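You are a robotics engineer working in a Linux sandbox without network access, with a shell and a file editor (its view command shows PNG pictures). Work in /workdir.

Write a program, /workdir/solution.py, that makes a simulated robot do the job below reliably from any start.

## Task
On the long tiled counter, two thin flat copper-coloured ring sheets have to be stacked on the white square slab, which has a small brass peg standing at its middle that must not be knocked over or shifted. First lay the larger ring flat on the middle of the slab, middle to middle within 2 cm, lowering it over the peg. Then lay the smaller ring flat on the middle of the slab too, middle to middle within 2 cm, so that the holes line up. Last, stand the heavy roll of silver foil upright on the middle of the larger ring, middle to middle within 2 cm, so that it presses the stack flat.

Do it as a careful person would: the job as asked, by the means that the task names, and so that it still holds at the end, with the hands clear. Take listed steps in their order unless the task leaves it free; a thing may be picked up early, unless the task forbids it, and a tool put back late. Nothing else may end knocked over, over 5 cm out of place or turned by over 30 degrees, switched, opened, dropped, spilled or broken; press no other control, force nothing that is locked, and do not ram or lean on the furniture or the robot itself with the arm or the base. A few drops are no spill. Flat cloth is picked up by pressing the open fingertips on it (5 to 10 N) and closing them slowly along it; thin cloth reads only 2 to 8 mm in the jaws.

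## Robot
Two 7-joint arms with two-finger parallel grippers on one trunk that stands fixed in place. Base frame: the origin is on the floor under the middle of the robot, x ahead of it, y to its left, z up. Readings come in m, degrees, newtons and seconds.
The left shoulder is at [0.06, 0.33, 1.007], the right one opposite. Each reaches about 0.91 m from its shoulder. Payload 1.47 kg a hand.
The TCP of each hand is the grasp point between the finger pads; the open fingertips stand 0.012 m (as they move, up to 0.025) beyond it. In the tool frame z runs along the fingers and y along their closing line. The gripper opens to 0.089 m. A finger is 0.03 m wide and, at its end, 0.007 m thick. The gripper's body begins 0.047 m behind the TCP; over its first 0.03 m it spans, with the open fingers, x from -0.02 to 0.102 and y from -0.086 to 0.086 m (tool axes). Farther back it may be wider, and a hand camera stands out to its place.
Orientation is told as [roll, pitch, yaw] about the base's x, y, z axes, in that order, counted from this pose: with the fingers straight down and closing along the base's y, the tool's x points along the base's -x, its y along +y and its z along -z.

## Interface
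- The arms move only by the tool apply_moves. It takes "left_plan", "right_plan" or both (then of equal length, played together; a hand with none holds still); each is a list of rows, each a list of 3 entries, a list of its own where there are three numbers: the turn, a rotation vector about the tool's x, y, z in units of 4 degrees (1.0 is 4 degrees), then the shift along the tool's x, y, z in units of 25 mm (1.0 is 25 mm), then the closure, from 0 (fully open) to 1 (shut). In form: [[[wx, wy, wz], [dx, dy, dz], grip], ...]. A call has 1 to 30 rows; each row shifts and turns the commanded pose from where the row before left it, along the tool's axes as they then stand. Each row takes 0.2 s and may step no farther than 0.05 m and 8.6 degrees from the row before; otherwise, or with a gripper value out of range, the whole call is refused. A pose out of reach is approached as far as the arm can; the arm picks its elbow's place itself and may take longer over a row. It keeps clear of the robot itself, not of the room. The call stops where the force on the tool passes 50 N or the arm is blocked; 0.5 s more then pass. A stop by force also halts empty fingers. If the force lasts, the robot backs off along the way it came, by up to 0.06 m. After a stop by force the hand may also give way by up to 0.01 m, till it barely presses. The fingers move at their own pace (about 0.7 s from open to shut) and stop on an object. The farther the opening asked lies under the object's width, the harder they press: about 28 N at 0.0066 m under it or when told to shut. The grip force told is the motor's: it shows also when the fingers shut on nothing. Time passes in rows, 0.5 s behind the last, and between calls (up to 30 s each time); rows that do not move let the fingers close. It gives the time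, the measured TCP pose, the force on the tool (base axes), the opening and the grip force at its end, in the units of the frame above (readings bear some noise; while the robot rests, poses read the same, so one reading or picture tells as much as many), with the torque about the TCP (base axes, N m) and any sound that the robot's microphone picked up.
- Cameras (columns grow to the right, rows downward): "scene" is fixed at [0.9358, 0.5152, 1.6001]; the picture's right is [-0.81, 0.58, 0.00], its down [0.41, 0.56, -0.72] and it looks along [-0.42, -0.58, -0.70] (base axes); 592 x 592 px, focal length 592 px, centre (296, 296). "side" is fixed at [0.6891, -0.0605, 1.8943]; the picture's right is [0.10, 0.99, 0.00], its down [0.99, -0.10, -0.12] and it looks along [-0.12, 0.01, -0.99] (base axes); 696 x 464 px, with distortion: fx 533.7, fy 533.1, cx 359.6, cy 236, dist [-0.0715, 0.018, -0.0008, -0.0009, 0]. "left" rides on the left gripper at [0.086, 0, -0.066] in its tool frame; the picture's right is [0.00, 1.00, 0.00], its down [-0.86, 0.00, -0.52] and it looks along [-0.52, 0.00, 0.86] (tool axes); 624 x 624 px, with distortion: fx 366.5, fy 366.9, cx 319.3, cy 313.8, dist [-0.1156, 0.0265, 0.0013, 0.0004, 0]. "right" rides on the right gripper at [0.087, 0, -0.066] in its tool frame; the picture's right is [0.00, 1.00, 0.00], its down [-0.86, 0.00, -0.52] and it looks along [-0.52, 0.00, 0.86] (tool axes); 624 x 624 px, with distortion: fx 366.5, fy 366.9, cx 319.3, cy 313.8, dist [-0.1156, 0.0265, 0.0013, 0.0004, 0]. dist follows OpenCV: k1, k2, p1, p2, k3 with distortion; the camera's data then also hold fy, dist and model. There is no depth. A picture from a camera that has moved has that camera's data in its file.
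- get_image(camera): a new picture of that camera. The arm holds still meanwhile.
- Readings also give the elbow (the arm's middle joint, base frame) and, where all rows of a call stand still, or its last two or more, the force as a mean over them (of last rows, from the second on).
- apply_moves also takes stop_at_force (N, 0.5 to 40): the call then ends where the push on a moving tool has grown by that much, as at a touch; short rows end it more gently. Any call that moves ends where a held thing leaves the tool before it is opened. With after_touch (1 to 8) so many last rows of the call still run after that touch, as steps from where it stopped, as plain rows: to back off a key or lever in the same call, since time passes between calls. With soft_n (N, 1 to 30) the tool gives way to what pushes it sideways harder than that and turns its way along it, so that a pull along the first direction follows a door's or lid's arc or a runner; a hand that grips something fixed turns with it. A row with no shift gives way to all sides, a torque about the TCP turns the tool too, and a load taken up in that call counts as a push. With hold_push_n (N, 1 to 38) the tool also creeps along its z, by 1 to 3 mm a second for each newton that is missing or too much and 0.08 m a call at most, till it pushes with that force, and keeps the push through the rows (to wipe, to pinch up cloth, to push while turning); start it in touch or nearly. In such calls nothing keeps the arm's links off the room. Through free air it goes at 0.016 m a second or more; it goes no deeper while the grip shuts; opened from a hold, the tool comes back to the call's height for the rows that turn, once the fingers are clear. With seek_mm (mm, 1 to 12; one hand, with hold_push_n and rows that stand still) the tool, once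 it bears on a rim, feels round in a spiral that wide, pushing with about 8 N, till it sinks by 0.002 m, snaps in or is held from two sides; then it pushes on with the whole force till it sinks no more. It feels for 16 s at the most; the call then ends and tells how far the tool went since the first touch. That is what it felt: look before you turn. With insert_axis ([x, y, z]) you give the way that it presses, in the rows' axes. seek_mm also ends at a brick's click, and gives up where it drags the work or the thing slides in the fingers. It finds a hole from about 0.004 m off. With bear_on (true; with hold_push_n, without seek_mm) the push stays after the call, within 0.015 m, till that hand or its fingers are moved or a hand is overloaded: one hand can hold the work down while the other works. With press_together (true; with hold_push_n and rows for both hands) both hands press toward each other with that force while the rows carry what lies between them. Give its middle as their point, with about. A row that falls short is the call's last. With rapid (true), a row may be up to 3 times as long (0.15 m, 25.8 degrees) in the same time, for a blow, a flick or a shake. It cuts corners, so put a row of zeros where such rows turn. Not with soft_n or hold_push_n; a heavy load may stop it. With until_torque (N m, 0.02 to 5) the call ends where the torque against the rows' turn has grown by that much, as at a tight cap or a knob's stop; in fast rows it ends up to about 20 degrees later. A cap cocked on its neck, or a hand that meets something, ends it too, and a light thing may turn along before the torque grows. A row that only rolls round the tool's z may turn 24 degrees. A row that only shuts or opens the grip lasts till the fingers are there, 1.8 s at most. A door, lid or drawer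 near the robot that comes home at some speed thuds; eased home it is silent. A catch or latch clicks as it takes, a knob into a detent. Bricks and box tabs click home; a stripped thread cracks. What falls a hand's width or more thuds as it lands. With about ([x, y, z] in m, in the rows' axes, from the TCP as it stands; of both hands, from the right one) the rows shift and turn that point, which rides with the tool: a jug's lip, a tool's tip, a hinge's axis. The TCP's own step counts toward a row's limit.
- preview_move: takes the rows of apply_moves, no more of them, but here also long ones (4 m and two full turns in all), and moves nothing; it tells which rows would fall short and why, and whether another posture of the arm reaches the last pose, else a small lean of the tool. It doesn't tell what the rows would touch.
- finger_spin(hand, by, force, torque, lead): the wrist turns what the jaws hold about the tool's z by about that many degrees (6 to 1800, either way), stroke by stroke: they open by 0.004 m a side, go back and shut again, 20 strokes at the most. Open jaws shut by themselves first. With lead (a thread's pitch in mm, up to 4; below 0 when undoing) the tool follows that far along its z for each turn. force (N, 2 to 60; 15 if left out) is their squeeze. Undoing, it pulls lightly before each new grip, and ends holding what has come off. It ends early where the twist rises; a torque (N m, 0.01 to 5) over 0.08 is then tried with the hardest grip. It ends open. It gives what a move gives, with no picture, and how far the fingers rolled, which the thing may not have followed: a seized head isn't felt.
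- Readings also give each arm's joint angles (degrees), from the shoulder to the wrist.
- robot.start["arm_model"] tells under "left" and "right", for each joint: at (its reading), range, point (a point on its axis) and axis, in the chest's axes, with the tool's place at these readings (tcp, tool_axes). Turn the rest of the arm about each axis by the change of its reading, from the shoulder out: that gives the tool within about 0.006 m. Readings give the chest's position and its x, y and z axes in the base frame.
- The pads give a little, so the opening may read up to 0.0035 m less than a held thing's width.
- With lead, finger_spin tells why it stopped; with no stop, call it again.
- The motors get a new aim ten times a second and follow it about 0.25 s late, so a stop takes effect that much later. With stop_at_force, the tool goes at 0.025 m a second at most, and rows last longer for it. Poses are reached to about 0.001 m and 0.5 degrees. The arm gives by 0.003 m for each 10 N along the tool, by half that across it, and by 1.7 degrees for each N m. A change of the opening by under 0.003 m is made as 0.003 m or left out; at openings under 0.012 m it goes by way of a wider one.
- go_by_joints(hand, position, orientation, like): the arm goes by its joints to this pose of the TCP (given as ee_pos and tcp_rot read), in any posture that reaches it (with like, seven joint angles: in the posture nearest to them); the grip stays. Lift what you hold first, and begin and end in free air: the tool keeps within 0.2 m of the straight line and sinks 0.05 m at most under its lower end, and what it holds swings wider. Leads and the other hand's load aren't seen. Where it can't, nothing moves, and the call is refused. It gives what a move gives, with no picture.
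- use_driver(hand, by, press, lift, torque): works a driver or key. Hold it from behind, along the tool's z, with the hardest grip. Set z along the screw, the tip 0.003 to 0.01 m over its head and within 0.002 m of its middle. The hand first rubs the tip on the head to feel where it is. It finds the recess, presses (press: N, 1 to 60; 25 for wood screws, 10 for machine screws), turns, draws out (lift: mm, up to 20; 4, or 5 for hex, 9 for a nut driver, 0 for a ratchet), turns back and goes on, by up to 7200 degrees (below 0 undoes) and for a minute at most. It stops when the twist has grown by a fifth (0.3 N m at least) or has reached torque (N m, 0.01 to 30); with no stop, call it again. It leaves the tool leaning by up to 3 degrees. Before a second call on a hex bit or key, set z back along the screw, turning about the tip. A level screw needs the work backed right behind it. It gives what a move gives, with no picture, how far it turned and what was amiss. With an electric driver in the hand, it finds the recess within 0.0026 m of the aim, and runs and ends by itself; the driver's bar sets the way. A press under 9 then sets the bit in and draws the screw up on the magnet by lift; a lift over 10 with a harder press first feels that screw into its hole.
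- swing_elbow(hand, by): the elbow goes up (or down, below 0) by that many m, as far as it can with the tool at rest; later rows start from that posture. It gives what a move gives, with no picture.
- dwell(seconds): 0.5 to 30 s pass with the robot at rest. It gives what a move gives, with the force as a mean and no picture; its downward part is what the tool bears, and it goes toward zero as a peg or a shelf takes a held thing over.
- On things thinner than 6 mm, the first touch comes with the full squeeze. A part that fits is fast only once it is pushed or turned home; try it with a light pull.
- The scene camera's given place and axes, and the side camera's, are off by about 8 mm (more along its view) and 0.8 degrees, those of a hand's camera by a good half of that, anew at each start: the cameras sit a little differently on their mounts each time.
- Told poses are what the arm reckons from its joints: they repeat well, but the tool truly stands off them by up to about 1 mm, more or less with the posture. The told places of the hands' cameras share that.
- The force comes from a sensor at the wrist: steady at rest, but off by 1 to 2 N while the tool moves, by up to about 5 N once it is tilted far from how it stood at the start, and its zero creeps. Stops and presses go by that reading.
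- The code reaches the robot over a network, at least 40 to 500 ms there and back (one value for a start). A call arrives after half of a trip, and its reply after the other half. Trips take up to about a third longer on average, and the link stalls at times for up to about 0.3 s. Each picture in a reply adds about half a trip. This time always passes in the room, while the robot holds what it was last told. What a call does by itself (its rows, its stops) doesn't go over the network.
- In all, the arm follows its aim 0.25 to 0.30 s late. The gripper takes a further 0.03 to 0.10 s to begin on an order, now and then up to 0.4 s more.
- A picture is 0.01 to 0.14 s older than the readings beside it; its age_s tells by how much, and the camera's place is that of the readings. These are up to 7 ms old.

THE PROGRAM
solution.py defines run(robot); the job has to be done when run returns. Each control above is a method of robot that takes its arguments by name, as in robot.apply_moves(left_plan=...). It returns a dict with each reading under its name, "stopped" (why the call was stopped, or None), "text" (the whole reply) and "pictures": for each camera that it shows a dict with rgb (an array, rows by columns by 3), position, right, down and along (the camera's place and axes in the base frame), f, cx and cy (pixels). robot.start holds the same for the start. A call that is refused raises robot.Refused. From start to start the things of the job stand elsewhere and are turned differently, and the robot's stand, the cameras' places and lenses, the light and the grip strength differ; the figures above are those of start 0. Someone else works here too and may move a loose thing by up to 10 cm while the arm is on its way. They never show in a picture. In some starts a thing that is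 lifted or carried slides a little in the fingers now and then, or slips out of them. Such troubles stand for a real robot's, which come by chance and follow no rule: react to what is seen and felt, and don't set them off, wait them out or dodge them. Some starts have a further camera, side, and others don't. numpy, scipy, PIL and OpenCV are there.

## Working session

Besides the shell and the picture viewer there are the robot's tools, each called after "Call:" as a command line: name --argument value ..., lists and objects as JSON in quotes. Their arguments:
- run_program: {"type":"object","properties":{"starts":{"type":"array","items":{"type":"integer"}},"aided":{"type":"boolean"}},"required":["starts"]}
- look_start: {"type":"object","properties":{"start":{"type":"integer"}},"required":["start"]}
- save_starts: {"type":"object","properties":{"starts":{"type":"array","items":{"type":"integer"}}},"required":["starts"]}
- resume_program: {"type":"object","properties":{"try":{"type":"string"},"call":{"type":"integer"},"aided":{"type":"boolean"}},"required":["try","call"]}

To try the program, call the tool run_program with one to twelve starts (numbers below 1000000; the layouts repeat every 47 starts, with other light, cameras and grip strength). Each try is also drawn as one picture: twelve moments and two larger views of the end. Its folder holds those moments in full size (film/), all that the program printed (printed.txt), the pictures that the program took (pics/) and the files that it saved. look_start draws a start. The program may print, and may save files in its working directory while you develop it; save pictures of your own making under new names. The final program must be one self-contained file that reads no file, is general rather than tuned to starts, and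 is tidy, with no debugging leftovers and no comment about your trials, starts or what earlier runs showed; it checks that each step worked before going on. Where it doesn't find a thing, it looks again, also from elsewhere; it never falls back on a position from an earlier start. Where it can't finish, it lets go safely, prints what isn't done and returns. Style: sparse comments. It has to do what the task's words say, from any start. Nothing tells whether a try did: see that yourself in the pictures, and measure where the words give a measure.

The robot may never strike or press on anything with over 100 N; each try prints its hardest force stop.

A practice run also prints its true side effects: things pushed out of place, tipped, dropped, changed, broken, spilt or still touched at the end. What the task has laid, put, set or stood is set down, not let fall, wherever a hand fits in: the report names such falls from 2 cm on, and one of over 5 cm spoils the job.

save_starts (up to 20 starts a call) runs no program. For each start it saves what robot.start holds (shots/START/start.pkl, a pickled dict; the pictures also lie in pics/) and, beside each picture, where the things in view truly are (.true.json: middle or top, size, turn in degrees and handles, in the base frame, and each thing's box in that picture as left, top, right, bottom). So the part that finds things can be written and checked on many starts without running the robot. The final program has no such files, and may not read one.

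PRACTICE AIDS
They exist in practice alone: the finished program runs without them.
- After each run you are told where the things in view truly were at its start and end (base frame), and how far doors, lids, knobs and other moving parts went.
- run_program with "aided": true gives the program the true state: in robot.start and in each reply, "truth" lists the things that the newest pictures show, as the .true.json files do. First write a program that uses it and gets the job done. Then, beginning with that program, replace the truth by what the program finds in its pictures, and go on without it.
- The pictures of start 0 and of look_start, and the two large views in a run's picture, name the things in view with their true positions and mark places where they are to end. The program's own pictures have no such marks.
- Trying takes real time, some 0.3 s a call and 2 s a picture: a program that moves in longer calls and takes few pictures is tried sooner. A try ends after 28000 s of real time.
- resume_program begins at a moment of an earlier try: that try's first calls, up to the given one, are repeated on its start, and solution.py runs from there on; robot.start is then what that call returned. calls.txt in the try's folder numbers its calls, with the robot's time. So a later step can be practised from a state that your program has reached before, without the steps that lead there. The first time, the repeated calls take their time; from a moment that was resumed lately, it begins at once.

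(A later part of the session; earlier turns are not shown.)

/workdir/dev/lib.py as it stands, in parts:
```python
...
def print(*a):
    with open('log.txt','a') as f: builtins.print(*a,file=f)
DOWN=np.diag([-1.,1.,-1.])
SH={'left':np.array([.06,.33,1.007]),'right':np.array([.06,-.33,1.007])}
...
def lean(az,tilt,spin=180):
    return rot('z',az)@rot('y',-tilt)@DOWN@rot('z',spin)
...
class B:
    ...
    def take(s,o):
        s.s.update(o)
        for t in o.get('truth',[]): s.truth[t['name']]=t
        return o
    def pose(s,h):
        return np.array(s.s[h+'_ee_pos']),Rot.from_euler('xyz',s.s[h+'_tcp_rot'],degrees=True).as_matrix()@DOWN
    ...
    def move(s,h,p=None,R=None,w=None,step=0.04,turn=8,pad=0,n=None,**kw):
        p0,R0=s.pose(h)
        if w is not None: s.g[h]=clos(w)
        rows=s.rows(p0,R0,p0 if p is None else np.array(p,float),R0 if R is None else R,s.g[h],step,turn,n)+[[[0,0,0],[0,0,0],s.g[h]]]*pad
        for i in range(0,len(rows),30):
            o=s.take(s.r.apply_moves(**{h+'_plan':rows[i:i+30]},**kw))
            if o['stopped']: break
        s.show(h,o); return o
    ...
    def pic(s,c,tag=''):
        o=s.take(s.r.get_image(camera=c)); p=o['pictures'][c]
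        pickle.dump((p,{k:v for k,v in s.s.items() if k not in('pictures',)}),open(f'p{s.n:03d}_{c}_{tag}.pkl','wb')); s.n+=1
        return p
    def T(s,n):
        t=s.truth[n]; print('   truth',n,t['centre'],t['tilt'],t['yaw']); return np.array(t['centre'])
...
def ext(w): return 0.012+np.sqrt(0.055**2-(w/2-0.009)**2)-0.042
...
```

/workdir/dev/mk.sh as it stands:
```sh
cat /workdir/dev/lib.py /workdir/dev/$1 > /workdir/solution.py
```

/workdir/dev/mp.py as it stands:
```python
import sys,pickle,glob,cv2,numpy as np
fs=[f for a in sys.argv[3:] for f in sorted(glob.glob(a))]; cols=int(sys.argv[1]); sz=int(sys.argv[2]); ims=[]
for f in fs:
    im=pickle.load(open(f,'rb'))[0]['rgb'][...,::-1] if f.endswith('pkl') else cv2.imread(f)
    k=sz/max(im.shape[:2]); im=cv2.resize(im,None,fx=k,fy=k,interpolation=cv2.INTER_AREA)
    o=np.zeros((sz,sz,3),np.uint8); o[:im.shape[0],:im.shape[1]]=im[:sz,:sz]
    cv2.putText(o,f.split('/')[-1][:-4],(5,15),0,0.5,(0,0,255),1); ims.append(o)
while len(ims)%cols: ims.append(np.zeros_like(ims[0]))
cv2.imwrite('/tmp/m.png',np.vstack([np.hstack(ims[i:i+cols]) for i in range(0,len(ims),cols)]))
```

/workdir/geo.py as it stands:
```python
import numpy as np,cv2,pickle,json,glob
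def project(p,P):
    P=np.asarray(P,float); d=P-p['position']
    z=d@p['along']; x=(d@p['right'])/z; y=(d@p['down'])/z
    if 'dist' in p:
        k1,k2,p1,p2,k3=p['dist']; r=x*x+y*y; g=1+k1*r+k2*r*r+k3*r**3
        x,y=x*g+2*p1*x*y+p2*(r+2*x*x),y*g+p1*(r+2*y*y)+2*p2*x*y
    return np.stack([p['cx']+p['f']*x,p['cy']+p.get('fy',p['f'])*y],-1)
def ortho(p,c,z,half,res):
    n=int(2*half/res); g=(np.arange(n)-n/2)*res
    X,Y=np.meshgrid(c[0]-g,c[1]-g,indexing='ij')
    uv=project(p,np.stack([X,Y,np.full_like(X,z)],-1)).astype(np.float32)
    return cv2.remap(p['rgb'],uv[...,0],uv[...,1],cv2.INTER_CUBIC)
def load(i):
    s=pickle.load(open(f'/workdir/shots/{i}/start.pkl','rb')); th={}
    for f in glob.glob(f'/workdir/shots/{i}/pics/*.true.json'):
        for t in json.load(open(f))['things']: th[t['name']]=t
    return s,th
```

Call:
run_program --starts '[10,27]' --aided true

```text
start 10: the program ran to its end; ended at 179 s after 157 calls; force stops 1, the hardest at 83 N; side effects: none; picture: runs/012_start10/film.png
truly, at the start (base frame, m): large bath ring middle [0.466, 0.169, 0.891], turned -63.0 degrees; ointment slab middle [0.68, 0.021, 0.896], turned -90.0 degrees; small bath ring middle [0.692, -0.202, 0.891], turned 7.0 degrees; foil roll middle [0.511, -0.263, 0.922], turned 118.0 degrees; brass weight middle [0.68, 0.021, 0.912], turned 180.0 degrees
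truly, at the end (base frame, m): large bath ring middle [0.558, 0.191, 0.891], turned -65.0 degrees; ointment slab middle [0.68, 0.021, 0.896], turned -90.0 degrees; small bath ring middle [0.63, -0.207, 0.891], turned 0.0 degrees; foil roll middle [0.451, -0.269, 0.922], turned 123.0 degrees; brass weight middle [0.68, 0.021, 0.912], turned 180.0 degrees

start 27: the program ran to its end; ended at 193 s after 157 calls; force stops 0; side effects: none; picture: runs/012_start27/film.png
truly, at the start (base frame, m): large bath ring middle [0.458, 0.327, 0.891], turned 163.0 degrees; ointment slab middle [0.68, 0.174, 0.896], turned -90.0 degrees; small bath ring middle [0.629, -0.008, 0.891], turned 101.0 degrees; foil roll middle [0.496, -0.252, 0.922], turned 122.0 degrees; brass weight middle [0.68, 0.174, 0.912], turned 180.0 degrees
truly, at the end (base frame, m): large bath ring middle [0.47, 0.38, 0.891], turned 162.0 degrees; ointment slab middle [0.68, 0.174, 0.896], turned -90.0 degrees; small bath ring middle [0.628, -0.006, 0.891], turned 95.0 degrees; foil roll middle [0.496, -0.252, 0.922], turned 122.0 degrees; brass weight middle [0.68, 0.174, 0.912], turned 180.0 degrees
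```

```bash
cd /workdir/runs/; for d in $(ls -d 0* | tail -2); do echo $d; grep RES $d/log.txt; done
```

```text
012_start10
RES right 5 0.07 -0.0002 -0.0 [3.4, (0.0703, 1.0), (0.0699, 0.0), (0.0699, 0.0), (0.0699, 0.0)] 0.891 0
RES right 10 0.069 0.0002 0.0001 [4.2, (0.0685, 4.9), (0.0695, 0.0), (0.0695, 0.0), (0.0695, 0.1)] 0.891 0
RES right 20 0.068 -0.0002 0.0001 [5.1, (0.0672, 6.3), (0.0672, 5.5), (0.0676, 0.0), (0.0676, 0.1)] 0.891 0
RES right 10 0.07 -0.0002 0.0004 [3.5, (0.0699, 0.8), (0.0695, 0.1), (0.0695, 0.2), (0.0695, 0.1)] 0.891 0
RES right 20 0.069 -0.0002 0.0003 [3.9, (0.0693, 0.9), (0.0689, 0.1), (0.0689, 0.0), (0.0689, 0.0)] 0.891 0
RES right 45 0.069 0.0058 0.0081 [0.8, (0.0628, 0.1), (0.0628, 0.2), (0.0628, 0.1), (0.0628, 0.1)] 0.891 0
RES right 30 0.0695 -0.0002 0.0002 [4.1, (0.0693, 1.2), (0.0689, 0.0), (0.0689, 0.0), (0.0689, 0.1)] 0.891 0
RES left 10 0.022 -0.0005 -0.0004 [3.2, (0.0229, 0.7), (0.0229, 0.0), (0.0229, 0.0), (0.0229, 0.1)] 0.891 0
RES left 20 0.022 -0.0005 -0.0007 [3.4, (0.0229, 0.0), (0.0229, 0.0), (0.0229, 0.0), (0.0229, 0.1)] 0.891 0
RES left 15 0.021 -0.0005 -0.0004 [3.3, (0.0221, 0.9), (0.0221, 0.2), (0.0221, 0.1), (0.0221, 0.0)] 0.891 0
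RES left 45 0.0215 -0.0001 -0.0004 [3.2, (0.0221, 0.4), (0.0221, 0.0), (0.0221, 0.1), (0.0221, 0.0)] 0.891 0
012_start27
RES right 5 0.07 -0.0001 0.0004 [0.9, (0.0699, 0.0), (0.0699, 0.1), (0.0699, 0.0), (0.0699, 0.0)] 0.891 0
RES right 10 0.069 0.0002 0.0004 [3.8, (0.0696, 3.0), (0.0684, 0.2), (0.0684, 0.1), (0.0684, 0.0)] 0.891 0
RES right 20 0.068 -0.0007 0.0008 [3.1, (0.0693, 1.4), (0.0687, 0.0), (0.0684, 0.1), (0.0687, 0.2)] 0.891 0
RES right 10 0.07 -0.0001 0.0009 [2.8, (0.0699, 1.3), (0.0696, 0.0), (0.0696, 0.0), (0.0696, 0.1)] 0.891 0
RES right 20 0.069 -0.0001 0.0005 [2.9, (0.0696, 1.5), (0.0687, 0.0), (0.0687, 0.1), (0.0687, 0.0)] 0.891 0
RES right 45 0.069 -0.0001 0.0003 [3.2, (0.0693, 1.1), (0.0693, 0.0), (0.0693, 0.0), (0.0693, 0.0)] 0.891 0
RES right 30 0.0695 0.0002 0.0004 [2.8, (0.0696, 1.4), (0.0693, 0.0), (0.0693, 0.0), (0.0693, 0.0)] 0.891 0
RES left 10 0.022 -0.0005 0.0006 [3.3, (0.0228, 1.6), (0.0225, 0.0), (0.0225, 0.1), (0.0225, 0.0)] 0.891 0
RES left 20 0.022 -0.0005 0.0006 [3.0, (0.0228, 0.7), (0.0225, 0.1), (0.0225, 0.0), (0.0225, 0.0)] 0.891 0
RES left 15 0.021 -0.0005 0.0007 [3.0, (0.0219, 1.0), (0.0216, 0.0), (0.0216, 0.0), (0.0216, 0.0)] 0.891 0
RES left 45 0.0215 -0.0005 0.0005 [3.5, (0.0216, 0.3), (0.0216, 0.1), (0.0216, 0.2), (0.0216, 0.0)] 0.891 0
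```

```bash
cd /workdir; python3 -c "
from geo import *
import sys; sys.path.insert(0,'dev')
from lib import *
out=[]
for f,h in [('runs/004_start9/p004_right_w0.07.pkl','right'),('runs/010_start24/p026_right_grip30.pkl','right'),('runs/010_start24/p010_left_grip30.pkl','left')]:
    p,s=pickle.load(open(f,'rb')); w=s[h+'_gripper_width']
    P=np.array(s[h+'_ee_pos']);R=Rot.from_euler('xyz',s[h+'_tcp_rot'],degrees=True).as_matrix()@DOWN
    im=cv2.resize(((p['rgb']/255.)**0.5*255).astype(np.uint8)[330:520,130:500],None,fx=4,fy=4,interpolation=cv2.INTER_CUBIC)
    for sy in (-1,1):
      for x in (-.015,.015):
        for t in (0,.007):
          uv=project(p,P+R@np.array([x,sy*(w/2+t),ext(w)]))
          cv2.circle(im,tuple(((uv-[130,330]+.5)*4).astype(int).tolist()),3,(255,0,0),-1)
    out.append(im[:520]); print(w)
cv2.imwrite('/tmp/a.png',np.vstack(out)[...,::-1])
"
```

```text
(no output)
```

View /tmp/a.png

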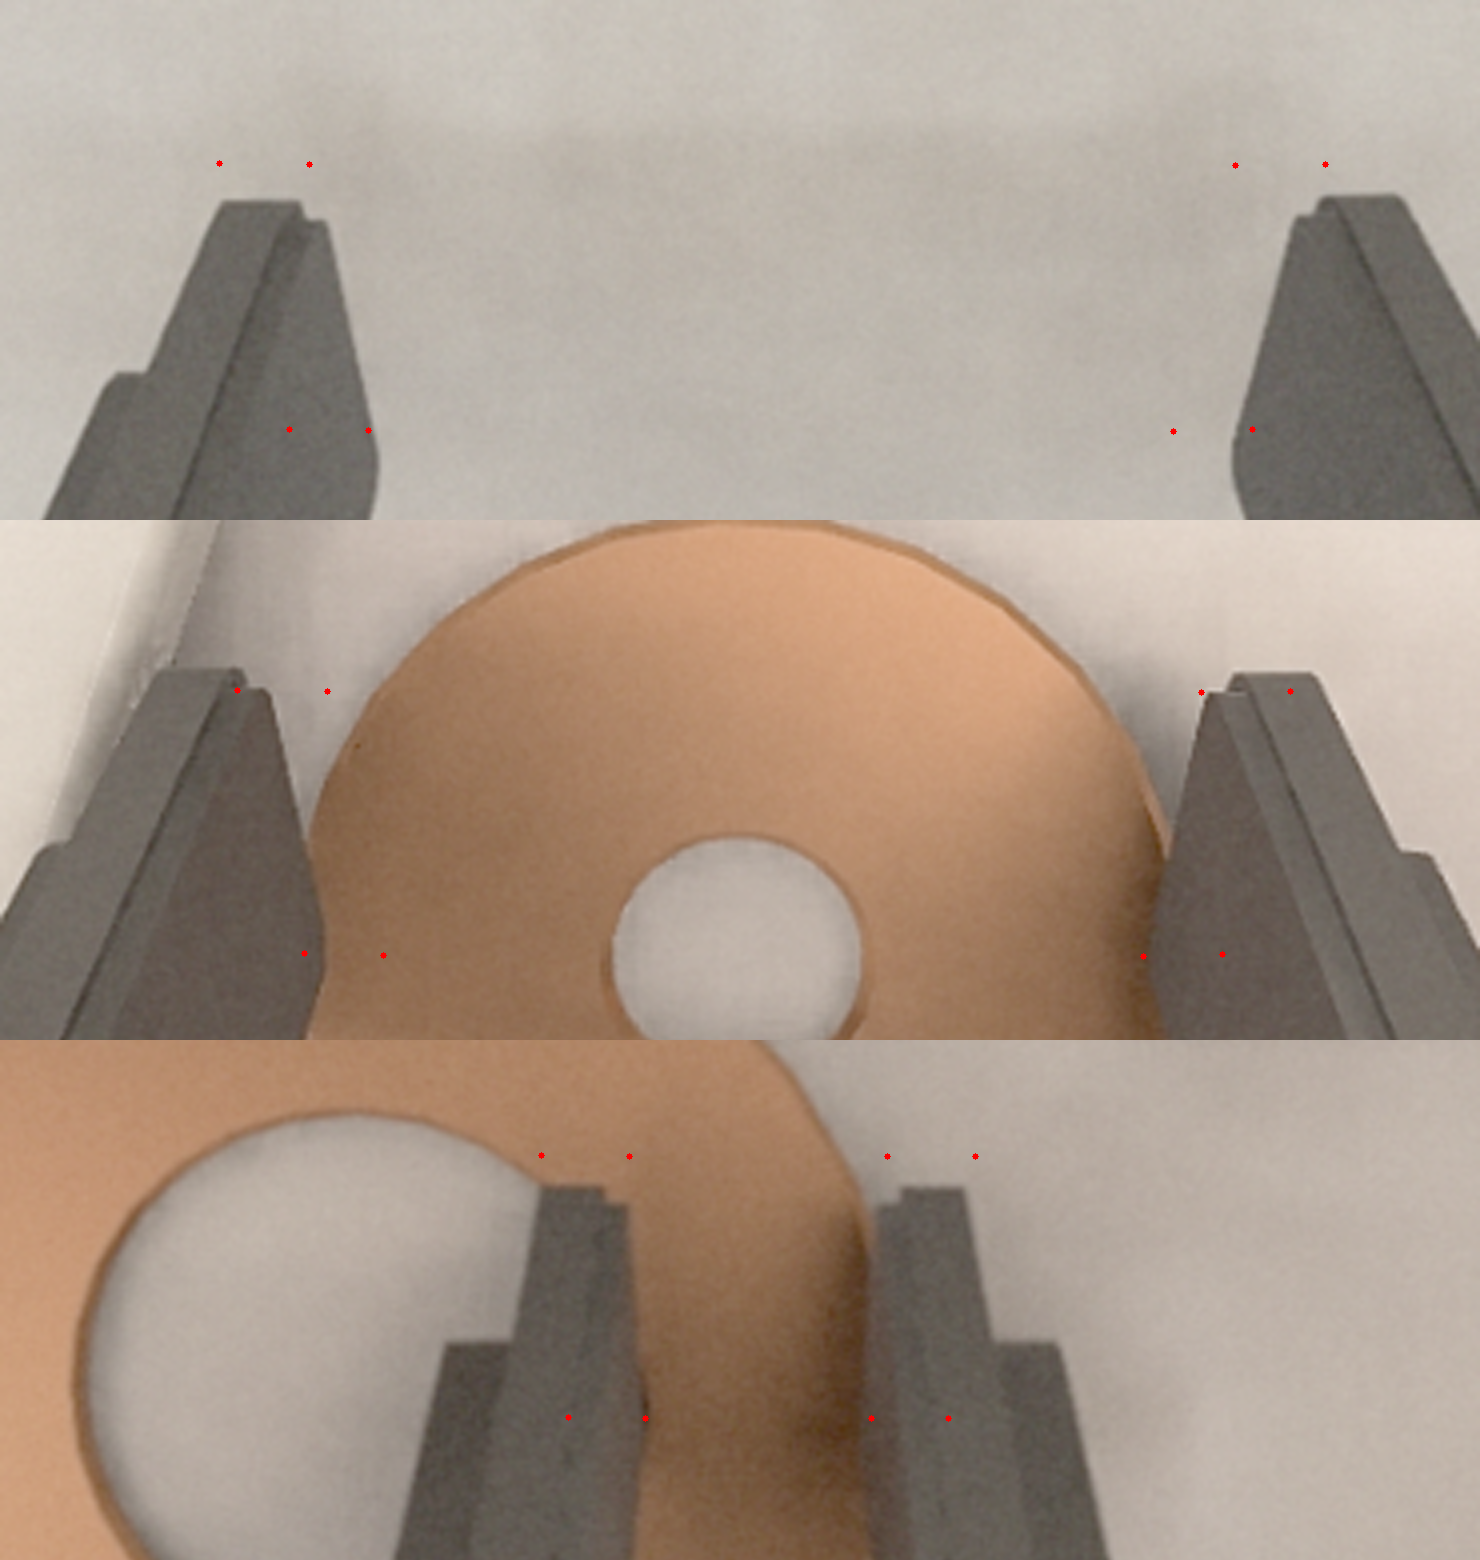

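```bash
cd /workdir/dev; python3 -c "import mujoco" 2>&1 | tail -1; cat > e7.py <<'E'
def run(robot):
    b=B(robot)
    cmd={h:b.pose(h) for h in SH}
    def go(h,p,R,**kw):
        rows=b.rows(*cmd[h],np.array(p,float),R,b.g[h],step=0.04)
        for i in range(0,len(rows),30): o=b.take(robot.apply_moves(**{h+'_plan':rows[i:i+30]}))
        cmd[h]=(np.array(p,float),R)
        P,Q=b.pose(h)
        print('err',h,np.round((P-p)*1000,1),np.round(np.degrees(Rot.from_matrix(Q@R.T).as_rotvec()),1),o[h+'_joint angles'],o['stopped'])
    def az(h,p): return np.degrees(np.arctan2(p[1]-SH[h][1],p[0]-SH[h][0]))
    for h,name in [('right','small bath ring'),('left','large bath ring')]:
        P,Q=cmd[h]; s0=az(h,P)%360
        for k in (1,2): go(h,P+[0,SH[h][1]*0.1*k,0],lean(az(h,P),0,s0+(180-s0)*k/2))
        c=b.T(name); a=az(h,c)
        for _ in range(2):
            R=lean(a,0,180); go(h,c+[0,0,0.14]-R[:,0]*0.05,R); b.take(robot.dwell(seconds=1.5)); b.pic(h,'far'); c=b.T(name)
        for spin,dx,dz,tilt in [(180,.087,.09,0),(180,0.03,.09,0),(90,.087,.09,0),(50,.04,.09,0),(120,0.04,.09,0),(240,.087,.09,0),(300,.04,.09,0),(270,.087,.13,0),(180,.03,.1,25),(180,0.03,0.2,0)]:
            R=lean(a,tilt,spin); x=lean(a,0,spin)[:,0]
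            go(h,c+[0,0,dz]-x*dx,R); b.pic(h,'cal')
        R=lean(a,0,180)
        for nm,dz in [('brass weight',0.05),('foil roll',0.09)]:
            d=b.T(nm); R=lean(az(h,d),0,180); p=d+[0,0,dz]-R[:,0]*0.087
            if np.linalg.norm(p[:2]-SH[h][:2])<0.66:
                go(h,p+[0,0,0.03],R); go(h,p,R); b.pic(h,nm[:4])
        R=lean(0,0,180); p=np.array([0.47,SH[h][1]*1.7,1.05]); go(h,p,R); go(h,p-[0,0,0.135],R)
        o=b.move(h,p-[0,0,0.16],R,step=0.002,stop_at_force=2); cmd[h]=b.pose(h); print('TOUCH',h,o[h+'_ee_pos'],o[h+'_ft_force'])
        go(h,[0.36,SH[h][1]*1.5,1.15],R)
E
sh mk.sh e7.py
```

```text
(no output)
```

Call:
run_program --starts '[4,22,31]' --aided true

```text
start 4: the program ran to its end; ended at 100 s after 70 calls; force stops 0; side effects: none; picture: runs/013_start4/film.png
truly, at the start (base frame, m): large bath ring middle [0.584, 0.33, 0.891], turned 57.0 degrees; ointment slab middle [0.73, 0.126, 0.896], turned -90.0 degrees; small bath ring middle [0.542, -0.101, 0.891], turned 77.0 degrees; foil roll middle [0.597, -0.238, 0.922], turned 155.0 degrees; brass weight middle [0.73, 0.126, 0.912], turned 180.0 degrees
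truly, at the end (base frame, m): large bath ring middle [0.584, 0.33, 0.891], turned 57.0 degrees; ointment slab middle [0.73, 0.126, 0.896], turned -90.0 degrees; small bath ring middle [0.542, -0.101, 0.891], turned 77.0 degrees; foil roll middle [0.597, -0.238, 0.922], turned 155.0 degrees; brass weight middle [0.73, 0.126, 0.912], turned 180.0 degrees

start 22: the program ran to its end; ended at 123 s after 73 calls; force stops 0; side effects: none; picture: runs/013_start22/film.png
truly, at the start (base frame, m): large bath ring middle [0.681, 0.227, 0.891], turned -74.0 degrees; ointment slab middle [0.62, 0.05, 0.896], turned -90.0 degrees; small bath ring middle [0.467, -0.129, 0.891], turned -107.0 degrees; foil roll middle [0.506, -0.281, 0.922], turned -165.0 degrees; brass weight middle [0.62, 0.05, 0.912], turned 180.0 degrees
truly, at the end (base frame, m): large bath ring middle [0.681, 0.227, 0.891], turned -74.0 degrees; ointment slab middle [0.62, 0.05, 0.896], turned -90.0 degrees; small bath ring middle [0.467, -0.129, 0.891], turned -107.0 degrees; foil roll middle [0.506, -0.281, 0.922], turned -165.0 degrees; brass weight middle [0.62, 0.05, 0.912], turned 180.0 degrees

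start 31: the program ran to its end; ended at 102 s after 73 calls; force stops 0; side effects: none; picture: runs/013_start31/film.png
truly, at the start (base frame, m): large bath ring middle [0.459, 0.375, 0.891], turned 34.0 degrees; ointment slab middle [0.68, 0.17, 0.896], turned -90.0 degrees; small bath ring middle [0.533, 0.006, 0.891], turned -10.0 degrees; foil roll middle [0.626, -0.131, 0.922], turned 154.0 degrees; brass weight middle [0.68, 0.17, 0.912], turned -180.0 degrees
truly, at the end (base frame, m): large bath ring middle [0.459, 0.375, 0.891], turned 34.0 degrees; ointment slab middle [0.68, 0.17, 0.896], turned -90.0 degrees; small bath ring middle [0.533, 0.006, 0.891], turned -10.0 degrees; foil roll middle [0.626, -0.131, 0.922], turned 154.0 degrees; brass weight middle [0.68, 0.17, 0.912], turned -180.0 degrees
```

```bash
cd /workdir/runs/; ls -d 013*; grep -h -e ^err 013_start4/log.txt | head -24; grep TOUCH 013*/log.txt; python3 ../dev/mp.py 5 320 '013_start4/p00[1-4]*' '013*/*bras*' '013*/*foil*'
```

```text
013_start22
013_start31
013_start4
err right [-0.4 -0.2 -0.1] [ 0.   0.  -0.4] [46.7, -25.0, -14.0, 112.7, -5.9, 91.6, -71.9] None
err right [0.1 0.3 0.8] [-0.1 -0.1  0. ] [31.3, -26.7, -6.2, 114.5, -2.8, 92.0, -6.5] None
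err right [-0.3 -0.  -0.6] [ 0.1  0.2 -0. ] [30.7, 0.9, -5.4, 105.4, 0.3, 73.8, -0.1] None
err right [-0.2 -0.  -0.3] [ 0.2  0.1 -0. ] [30.7, 0.8, -5.4, 105.5, 0.3, 73.7, -0.2] None
err right [-0.4  0.1  0.4] [ 0.2 -0.  -0. ] [30.5, -5.0, -5.0, 120.1, -0.3, 64.8, 0.2] None
err right [0.1 0.3 0.7] [ 0.2  0.1 -0. ] [30.0, 6.0, -5.0, 107.4, 0.8, 66.7, -0.6] None
err right [-0.7 -0.3  0.2] [ 0.   0.1 -0. ] [17.7, 13.0, -1.8, 98.3, 0.5, 68.7, -99.6] None
err right [-0.2 -0.5  0.1] [0.  0.1 0.3] [21.0, 17.0, 1.5, 93.0, -0.4, 70.1, -133.2] None
err right [-0.2  0.3 -0.4] [ 0.1 -0.1 -0. ] [25.0, 8.0, -3.7, 105.0, 0.6, 66.9, -64.3] None
err right [-0.2  0.4 -0.3] [-0.1 -0.1 -0.1] [35.7, 4.5, -1.5, 109.3, 0.1, 66.2, 68.8] None
err right [ 0.1 -0.7 -0.4] [-0.1  0.2 -0.1] [38.8, 16.3, -11.5, 94.3, 3.5, 69.9, 121.2] None
err right [-0.8 -0.6 -0.4] [-0.   0.1 -0. ] [40.2, 12.2, -6.2, 93.0, 1.4, 74.9, 98.3] None
err right [-0.2 -0.7  0. ] [-0.3  0.1 -0.1] [37.3, -10.1, -11.6, 132.8, -4.3, 32.3, 3.2] None
err right [-0.6 -0.1  0.2] [-0.   0.1  0.2] [36.6, 5.3, -11.9, 90.3, 1.1, 84.5, -1.0] None
err right [-0.6 -0.5  0.3] [-0.1  0.3  0.2] [28.5, -4.3, -18.1, 109.0, -1.3, 75.3, 0.8] None
err right [-0.2 -1.1  1. ] [-0.1  0.3  0.2] [28.2, -3.7, -18.1, 113.2, -1.3, 70.7, 0.7] None
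err right [-0.4 -0.4  1.5] [ 0.2 -0.  -0. ] [13.5, -2.3, -42.1, 104.9, -1.4, 76.9, -28.3] None
err right [-1.2 -1.   0.7] [-0.1  0.1 -0.1] [11.5, 4.5, -41.7, 121.8, 3.5, 55.0, -32.1] None
err right [ 0.2 -0.9  0. ] [-0.2 -0.1 -0.1] [9.7, -27.9, -26.8, 109.6, -12.4, 95.4, -15.5] None
err left [ 0.4  0.  -0.1] [ 0.1 -0.1 -0.1] [46.3, -26.4, -15.9, 95.1, -7.6, 110.2, -73.5] None
err left [-0.1  0.1 -0.5] [ 0.1 -0.   0.2] [27.5, -26.9, -8.1, 96.4, -4.0, 110.2, -6.7] None
err left [-0.1  0.1 -0. ] [-0.   0.2  0.1] [18.6, -0.9, -18.4, 107.3, -0.3, 73.7, 0.3] None
err left [-0.2 -0.2  0.3] [-0.   0.1 -0. ] [18.6, -1.0, -18.4, 107.4, -0.4, 73.6, 0.3] None
err left [-0.3  0.3  0.1] [-0.   0.1 -0. ] [18.4, -7.0, -17.7, 121.9, -2.4, 64.8, 2.0] None
013_start22/log.txt:TOUCH right [0.4703, -0.5606, 0.9019] [-0.3, -0.1, 0.3]
013_start22/log.txt:TOUCH left [0.471, 0.5611, 0.9019] [0.3, -0.2, 0.4]
013_start31/log.txt:TOUCH right [0.4705, -0.561, 0.9018] [-0.3, 0.4, 0.4]
013_start31/log.txt:TOUCH left [0.4712, 0.5609, 0.9015] [0.0, 0.1, 0.8]
013_start4/log.txt:TOUCH right [0.4702, -0.5611, 0.9021] [-0.2, 0.2, 0.3]
013_start4/log.txt:TOUCH left [0.4697, 0.5613, 0.9024] [0.0, 0.0, 0.5]
```

View /tmp/m.png

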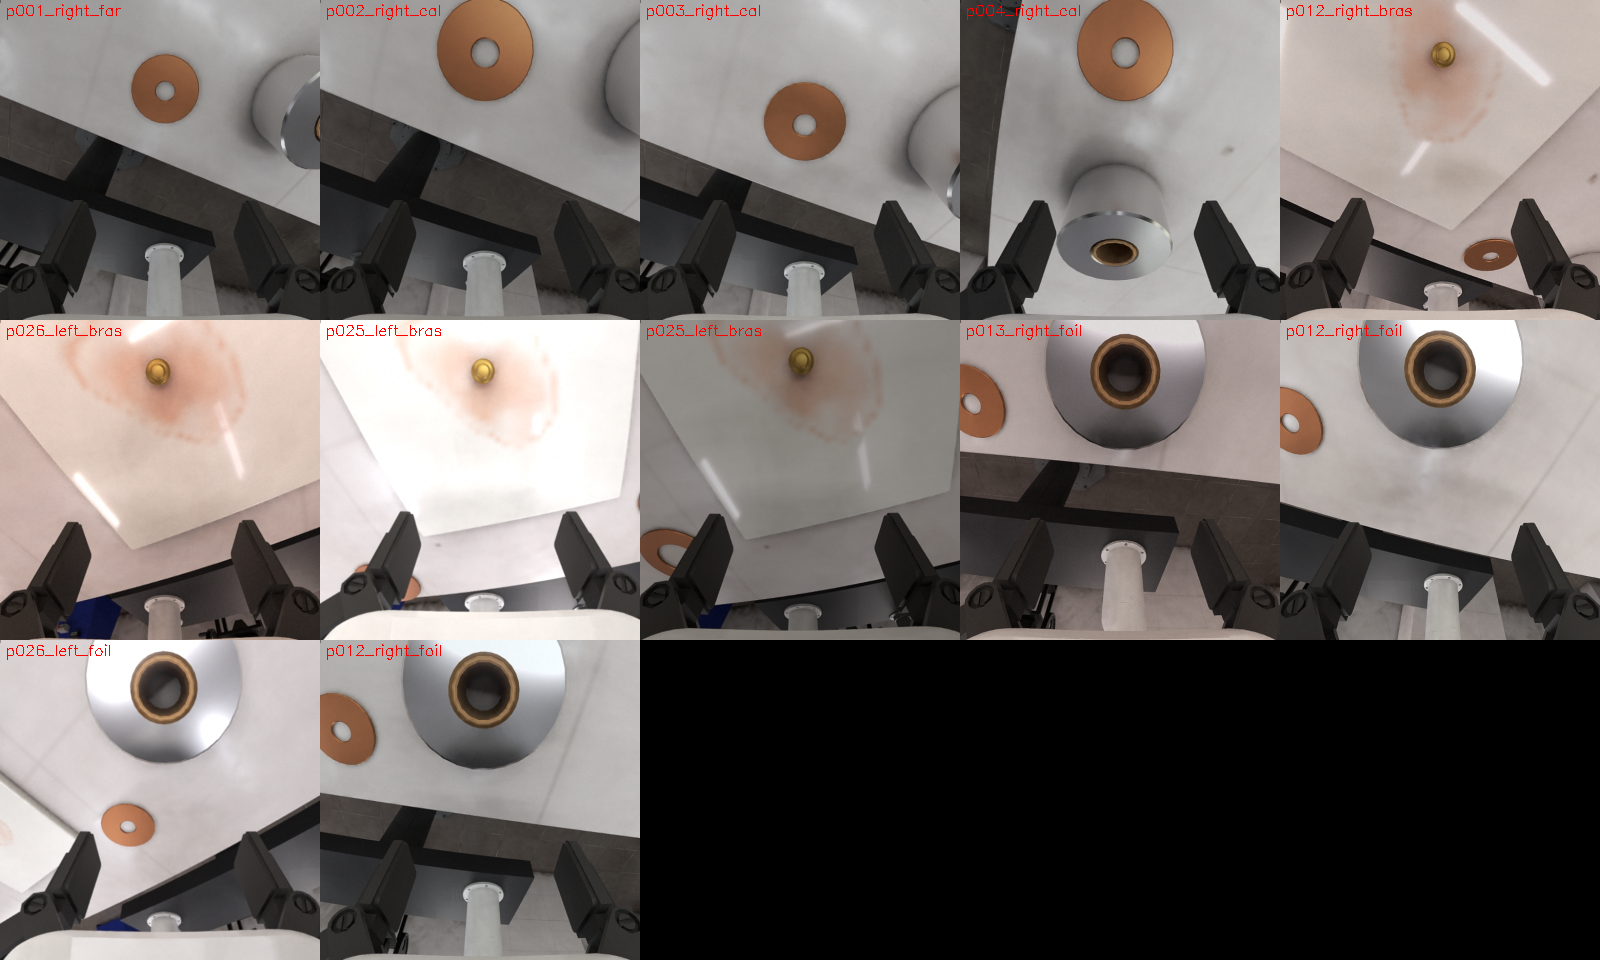

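```bash
cd /workdir && ls && ls runs dev && cat geo.py && cat dev/lib.py && cat dev/e7.py && cat dev/mp.py
```

```text
dev
geo.py
log.txt
lst.py
mont.py
pics
runs
shots
solution.py
start0
dev:
e1.py
e2.py
e3.py
e4.py
e5.py
e6.py
e7.py
lib.py
mk.sh
mp.py

runs:
004_start9
005_start9
006_start9
007_start9
008_start9
009_start25
010_start24
011_start10
011_start27
011_start31
011_start8
012_start10
012_start27
013_start22
013_start31
013_start4
import numpy as np,cv2,pickle,json,glob
def project(p,P):
    P=np.asarray(P,float); d=P-p['position']
    z=d@p['along']; x=(d@p['right'])/z; y=(d@p['down'])/z
    if 'dist' in p:
        k1,k2,p1,p2,k3=p['dist']; r=x*x+y*y; g=1+k1*r+k2*r*r+k3*r**3
        x,y=x*g+2*p1*x*y+p2*(r+2*x*x),y*g+p1*(r+2*y*y)+2*p2*x*y
    return np.stack([p['cx']+p['f']*x,p['cy']+p.get('fy',p['f'])*y],-1)
def ortho(p,c,z,half,res):
    n=int(2*half/res); g=(np.arange(n)-n/2)*res
    X,Y=np.meshgrid(c[0]-g,c[1]-g,indexing='ij')
    uv=project(p,np.stack([X,Y,np.full_like(X,z)],-1)).astype(np.float32)
    return cv2.remap(p['rgb'],uv[...,0],uv[...,1],cv2.INTER_CUBIC)
def load(i):
    s=pickle.load(open(f'/workdir/shots/{i}/start.pkl','rb')); th={}
    for f in glob.glob(f'/workdir/shots/{i}/pics/*.true.json'):
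        for t in json.load(open(f))['things']: th[t['name']]=t
    return s,th
import numpy as np, cv2, pickle
from scipy.spatial.transform import Rotation as Rot
import builtins
def print(*a):
    with open('log.txt','a') as f: builtins.print(*a,file=f)
DOWN=np.diag([-1.,1.,-1.])
SH={'left':np.array([.06,.33,1.007]),'right':np.array([.06,-.33,1.007])}
def rot(axis,deg): return Rot.from_euler(axis,deg,degrees=True).as_matrix()
def lean(az,tilt,spin=180):
    return rot('z',az)@rot('y',-tilt)@DOWN@rot('z',spin)
def clos(w): return float(np.clip(1-w/0.089,0,1))
class B:
    def __init__(s,robot):
        s.r=robot; s.s=dict(robot.start); s.g={h:clos(s.s[h+'_gripper_width']) if s.s[h+'_gripper_width']<0.088 else 0. for h in SH}; s.n=0; s.log=[]
        s.truth={t['name']:t for t in robot.start.get('truth',[])}
    def take(s,o):
        s.s.update(o)
        for t in o.get('truth',[]): s.truth[t['name']]=t
        return o
    def pose(s,h):
        return np.array(s.s[h+'_ee_pos']),Rot.from_euler('xyz',s.s[h+'_tcp_rot'],degrees=True).as_matrix()@DOWN
    def rows(s,p0,R0,p1,R1,g,step=0.04,turn=8,n=None):
        rv=Rot.from_matrix(R0.T@R1).as_rotvec()
        n=n or max(1,int(np.ceil(max(np.linalg.norm(p1-p0)/step,np.degrees(np.linalg.norm(rv))/turn))))
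        out=[]
        for i in range(n):
            R=R0@Rot.from_rotvec(rv*i/n).as_matrix()
            out.append([list(map(float,np.degrees(rv)/n/4)),list(map(float,R.T@(p1-p0)/n/0.025)),g])
        return out
    def move(s,h,p=None,R=None,w=None,step=0.04,turn=8,pad=0,n=None,**kw):
        p0,R0=s.pose(h)
        if w is not None: s.g[h]=clos(w)
        rows=s.rows(p0,R0,p0 if p is None else np.array(p,float),R0 if R is None else R,s.g[h],step,turn,n)+[[[0,0,0],[0,0,0],s.g[h]]]*pad
        for i in range(0,len(rows),30):
            o=s.take(s.r.apply_moves(**{h+'_plan':rows[i:i+30]},**kw))
            if o['stopped']: break
        s.show(h,o); return o
    def rel(s,h,d,**kw): return s.move(h,s.pose(h)[0]+np.array(d),**kw)
    def grip(s,h,w,**kw):
        s.g[h]=clos(w); o=s.take(s.r.apply_moves(**{h+'_plan':[[[0,0,0],[0,0,0],s.g[h]]]},**kw)); s.show(h,o); return o
    def goj(s,h,p,R,**kw):
        o=s.take(s.r.go_by_joints(hand=h,position=list(map(float,p)),orientation=list(map(float,Rot.from_matrix(R@DOWN).as_euler('xyz',degrees=True))),**kw)); s.show(h,o); return o
    def show(s,h,o):
        print(f"t{o['time']:.1f} {h[0]} p{o[h+'_ee_pos']} r{o[h+'_tcp_rot']} F{o[h+'_ft_force']} T{o[h+'_ft_torque']} w{o[h+'_gripper_width']} g{o[h+'_gripper_force']}",(o['stopped'] or '')[:70],list(o.get('pictures',{})) or '')
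    def pic(s,c,tag=''):
        o=s.take(s.r.get_image(camera=c)); p=o['pictures'][c]
        pickle.dump((p,{k:v for k,v in s.s.items() if k not in('pictures',)}),open(f'p{s.n:03d}_{c}_{tag}.pkl','wb')); s.n+=1
        return p
    def T(s,n):
        t=s.truth[n]; print('   truth',n,t['centre'],t['tilt'],t['yaw']); return np.array(t['centre'])
def look_at(p,target,up=np.array([0,0,1.])):
    pass
def ext(w): return 0.012+np.sqrt(0.055**2-(w/2-0.009)**2)-0.042
def exact(b,h,p,R,n=3,tol=0.0003):
    b.move(h,p,R)
    for i in range(n):
        if np.linalg.norm(b.pose(h)[0]-p)<tol: break
        b.move(h,p,R)
def settle(b,h,name,off,R):
    c=b.T(name)
    for i in range(6):
        b.move(h,c+off,R); b.take(b.r.dwell(seconds=1)); b.pic(h,'settle'); d=b.T(name)
        if np.linalg.norm(d-c)<0.0005: return d
        c=d
def run(robot):
    b=B(robot)
    cmd={h:b.pose(h) for h in SH}
    def go(h,p,R,**kw):
        rows=b.rows(*cmd[h],np.array(p,float),R,b.g[h],step=0.04)
        for i in range(0,len(rows),30): o=b.take(robot.apply_moves(**{h+'_plan':rows[i:i+30]}))
        cmd[h]=(np.array(p,float),R)
        P,Q=b.pose(h)
        print('err',h,np.round((P-p)*1000,1),np.round(np.degrees(Rot.from_matrix(Q@R.T).as_rotvec()),1),o[h+'_joint angles'],o['stopped'])
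    def az(h,p): return np.degrees(np.arctan2(p[1]-SH[h][1],p[0]-SH[h][0]))
    for h,name in [('right','small bath ring'),('left','large bath ring')]:
        P,Q=cmd[h]; s0=az(h,P)%360
        for k in (1,2): go(h,P+[0,SH[h][1]*0.1*k,0],lean(az(h,P),0,s0+(180-s0)*k/2))
        c=b.T(name); a=az(h,c)
        for _ in range(2):
            R=lean(a,0,180); go(h,c+[0,0,0.14]-R[:,0]*0.05,R); b.take(robot.dwell(seconds=1.5)); b.pic(h,'far'); c=b.T(name)
        for spin,dx,dz,tilt in [(180,.087,.09,0),(180,0.03,.09,0),(90,.087,.09,0),(50,.04,.09,0),(120,0.04,.09,0),(240,.087,.09,0),(300,.04,.09,0),(270,.087,.13,0),(180,.03,.1,25),(180,0.03,0.2,0)]:
            R=lean(a,tilt,spin); x=lean(a,0,spin)[:,0]
            go(h,c+[0,0,dz]-x*dx,R); b.pic(h,'cal')
        R=lean(a,0,180)
        for nm,dz in [('brass weight',0.05),('foil roll',0.09)]:
            d=b.T(nm); R=lean(az(h,d),0,180); p=d+[0,0,dz]-R[:,0]*0.087
            if np.linalg.norm(p[:2]-SH[h][:2])<0.66:
                go(h,p+[0,0,0.03],R); go(h,p,R); b.pic(h,nm[:4])
        R=lean(0,0,180); p=np.array([0.47,SH[h][1]*1.7,1.05]); go(h,p,R); go(h,p-[0,0,0.135],R)
        o=b.move(h,p-[0,0,0.16],R,step=0.002,stop_at_force=2); cmd[h]=b.pose(h); print('TOUCH',h,o[h+'_ee_pos'],o[h+'_ft_force'])
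        go(h,[0.36,SH[h][1]*1.5,1.15],R)
import sys,pickle,glob,cv2,numpy as np
fs=[f for a in sys.argv[3:] for f in sorted(glob.glob(a))]; cols=int(sys.argv[1]); sz=int(sys.argv[2]); ims=[]
for f in fs:
    im=pickle.load(open(f,'rb'))[0]['rgb'][...,::-1] if f.endswith('pkl') else cv2.imread(f)
    k=sz/max(im.shape[:2]); im=cv2.resize(im,None,fx=k,fy=k,interpolation=cv2.INTER_AREA)
    o=np.zeros((sz,sz,3),np.uint8); o[:im.shape[0],:im.shape[1]]=im[:sz,:sz]
    cv2.putText(o,f.split('/')[-1][:-4],(5,15),0,0.5,(0,0,255),1); ims.append(o)
while len(ims)%cols: ims.append(np.zeros_like(ims[0]))
cv2.imwrite('/tmp/m.png',np.vstack([np.hstack(ims[i:i+cols]) for i in range(0,len(ims),cols)]))
```

```bash
cd /workdir && ls shots/0 shots/0/pics && cat shots/0/pics/*scene*.true.json | head -120 && ls runs/013_start4
```

```text
shots/0:
pics
start.pkl

shots/0/pics:
000_left.json
000_left.png
000_left.true.json
000_right.json
000_right.png
000_right.true.json
000_scene.json
000_scene.png
000_scene.true.json
000_side.json
000_side.png
000_side.true.json
{"time_s": 0.0, "things": [{"name": "large bath ring", "centre": [0.556, 0.162, 0.891], "size": [0.1, 0.1, 0.003], "yaw": -67.0, "tilt": 0, "foot_top_z": [0.89, 0.893], "box": [334, 378, 404, 436]}, {"name": "ointment slab", "centre": [0.776, 0.05, 0.896], "size": [0.2, 0.26, 0.012], "yaw": -90.0, "tilt": 0, "foot_top_z": [0.89, 0.902], "box": [80, 342, 313, 540]}, {"name": "small bath ring", "centre": [0.798, -0.204, 0.891], "size": [0.072, 0.072, 0.003], "yaw": -97.0, "tilt": 0, "foot_top_z": [0.89, 0.893], "box": [86, 314, 131, 346]}, {"name": "foil roll", "centre": [0.604, -0.216, 0.922], "size": [0.1, 0.1, 0.065], "yaw": -43.0, "tilt": 0, "foot_top_z": [0.89, 0.955], "box": [175, 233, 237, 297]}, {"name": "brass weight", "centre":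 [0.776, 0.05, 0.912], "size": [0.014, 0.014, 0.021], "yaw": 180.0, "tilt": 0, "foot_top_z": [0.902, 0.923], "box": [189, 414, 201, 429]}]}calls.txt
film
film.png
log.txt
p000_right_far.pkl
p001_right_far.pkl
p002_right_cal.pkl
p003_right_cal.pkl
p004_right_cal.pkl
p005_right_cal.pkl
p006_right_cal.pkl
p007_right_cal.pkl
p008_right_cal.pkl
p009_right_cal.pkl
p010_right_cal.pkl
p011_right_cal.pkl
p012_right_foil.pkl
p013_left_far.pkl
p014_left_far.pkl
p015_left_cal.pkl
p016_left_cal.pkl
p017_left_cal.pkl
p018_left_cal.pkl
p019_left_cal.pkl
p020_left_cal.pkl
p021_left_cal.pkl
p022_left_cal.pkl
p023_left_cal.pkl
p024_left_cal.pkl
p025_left_bras.pkl
pics
printed.txt
solution.py
```

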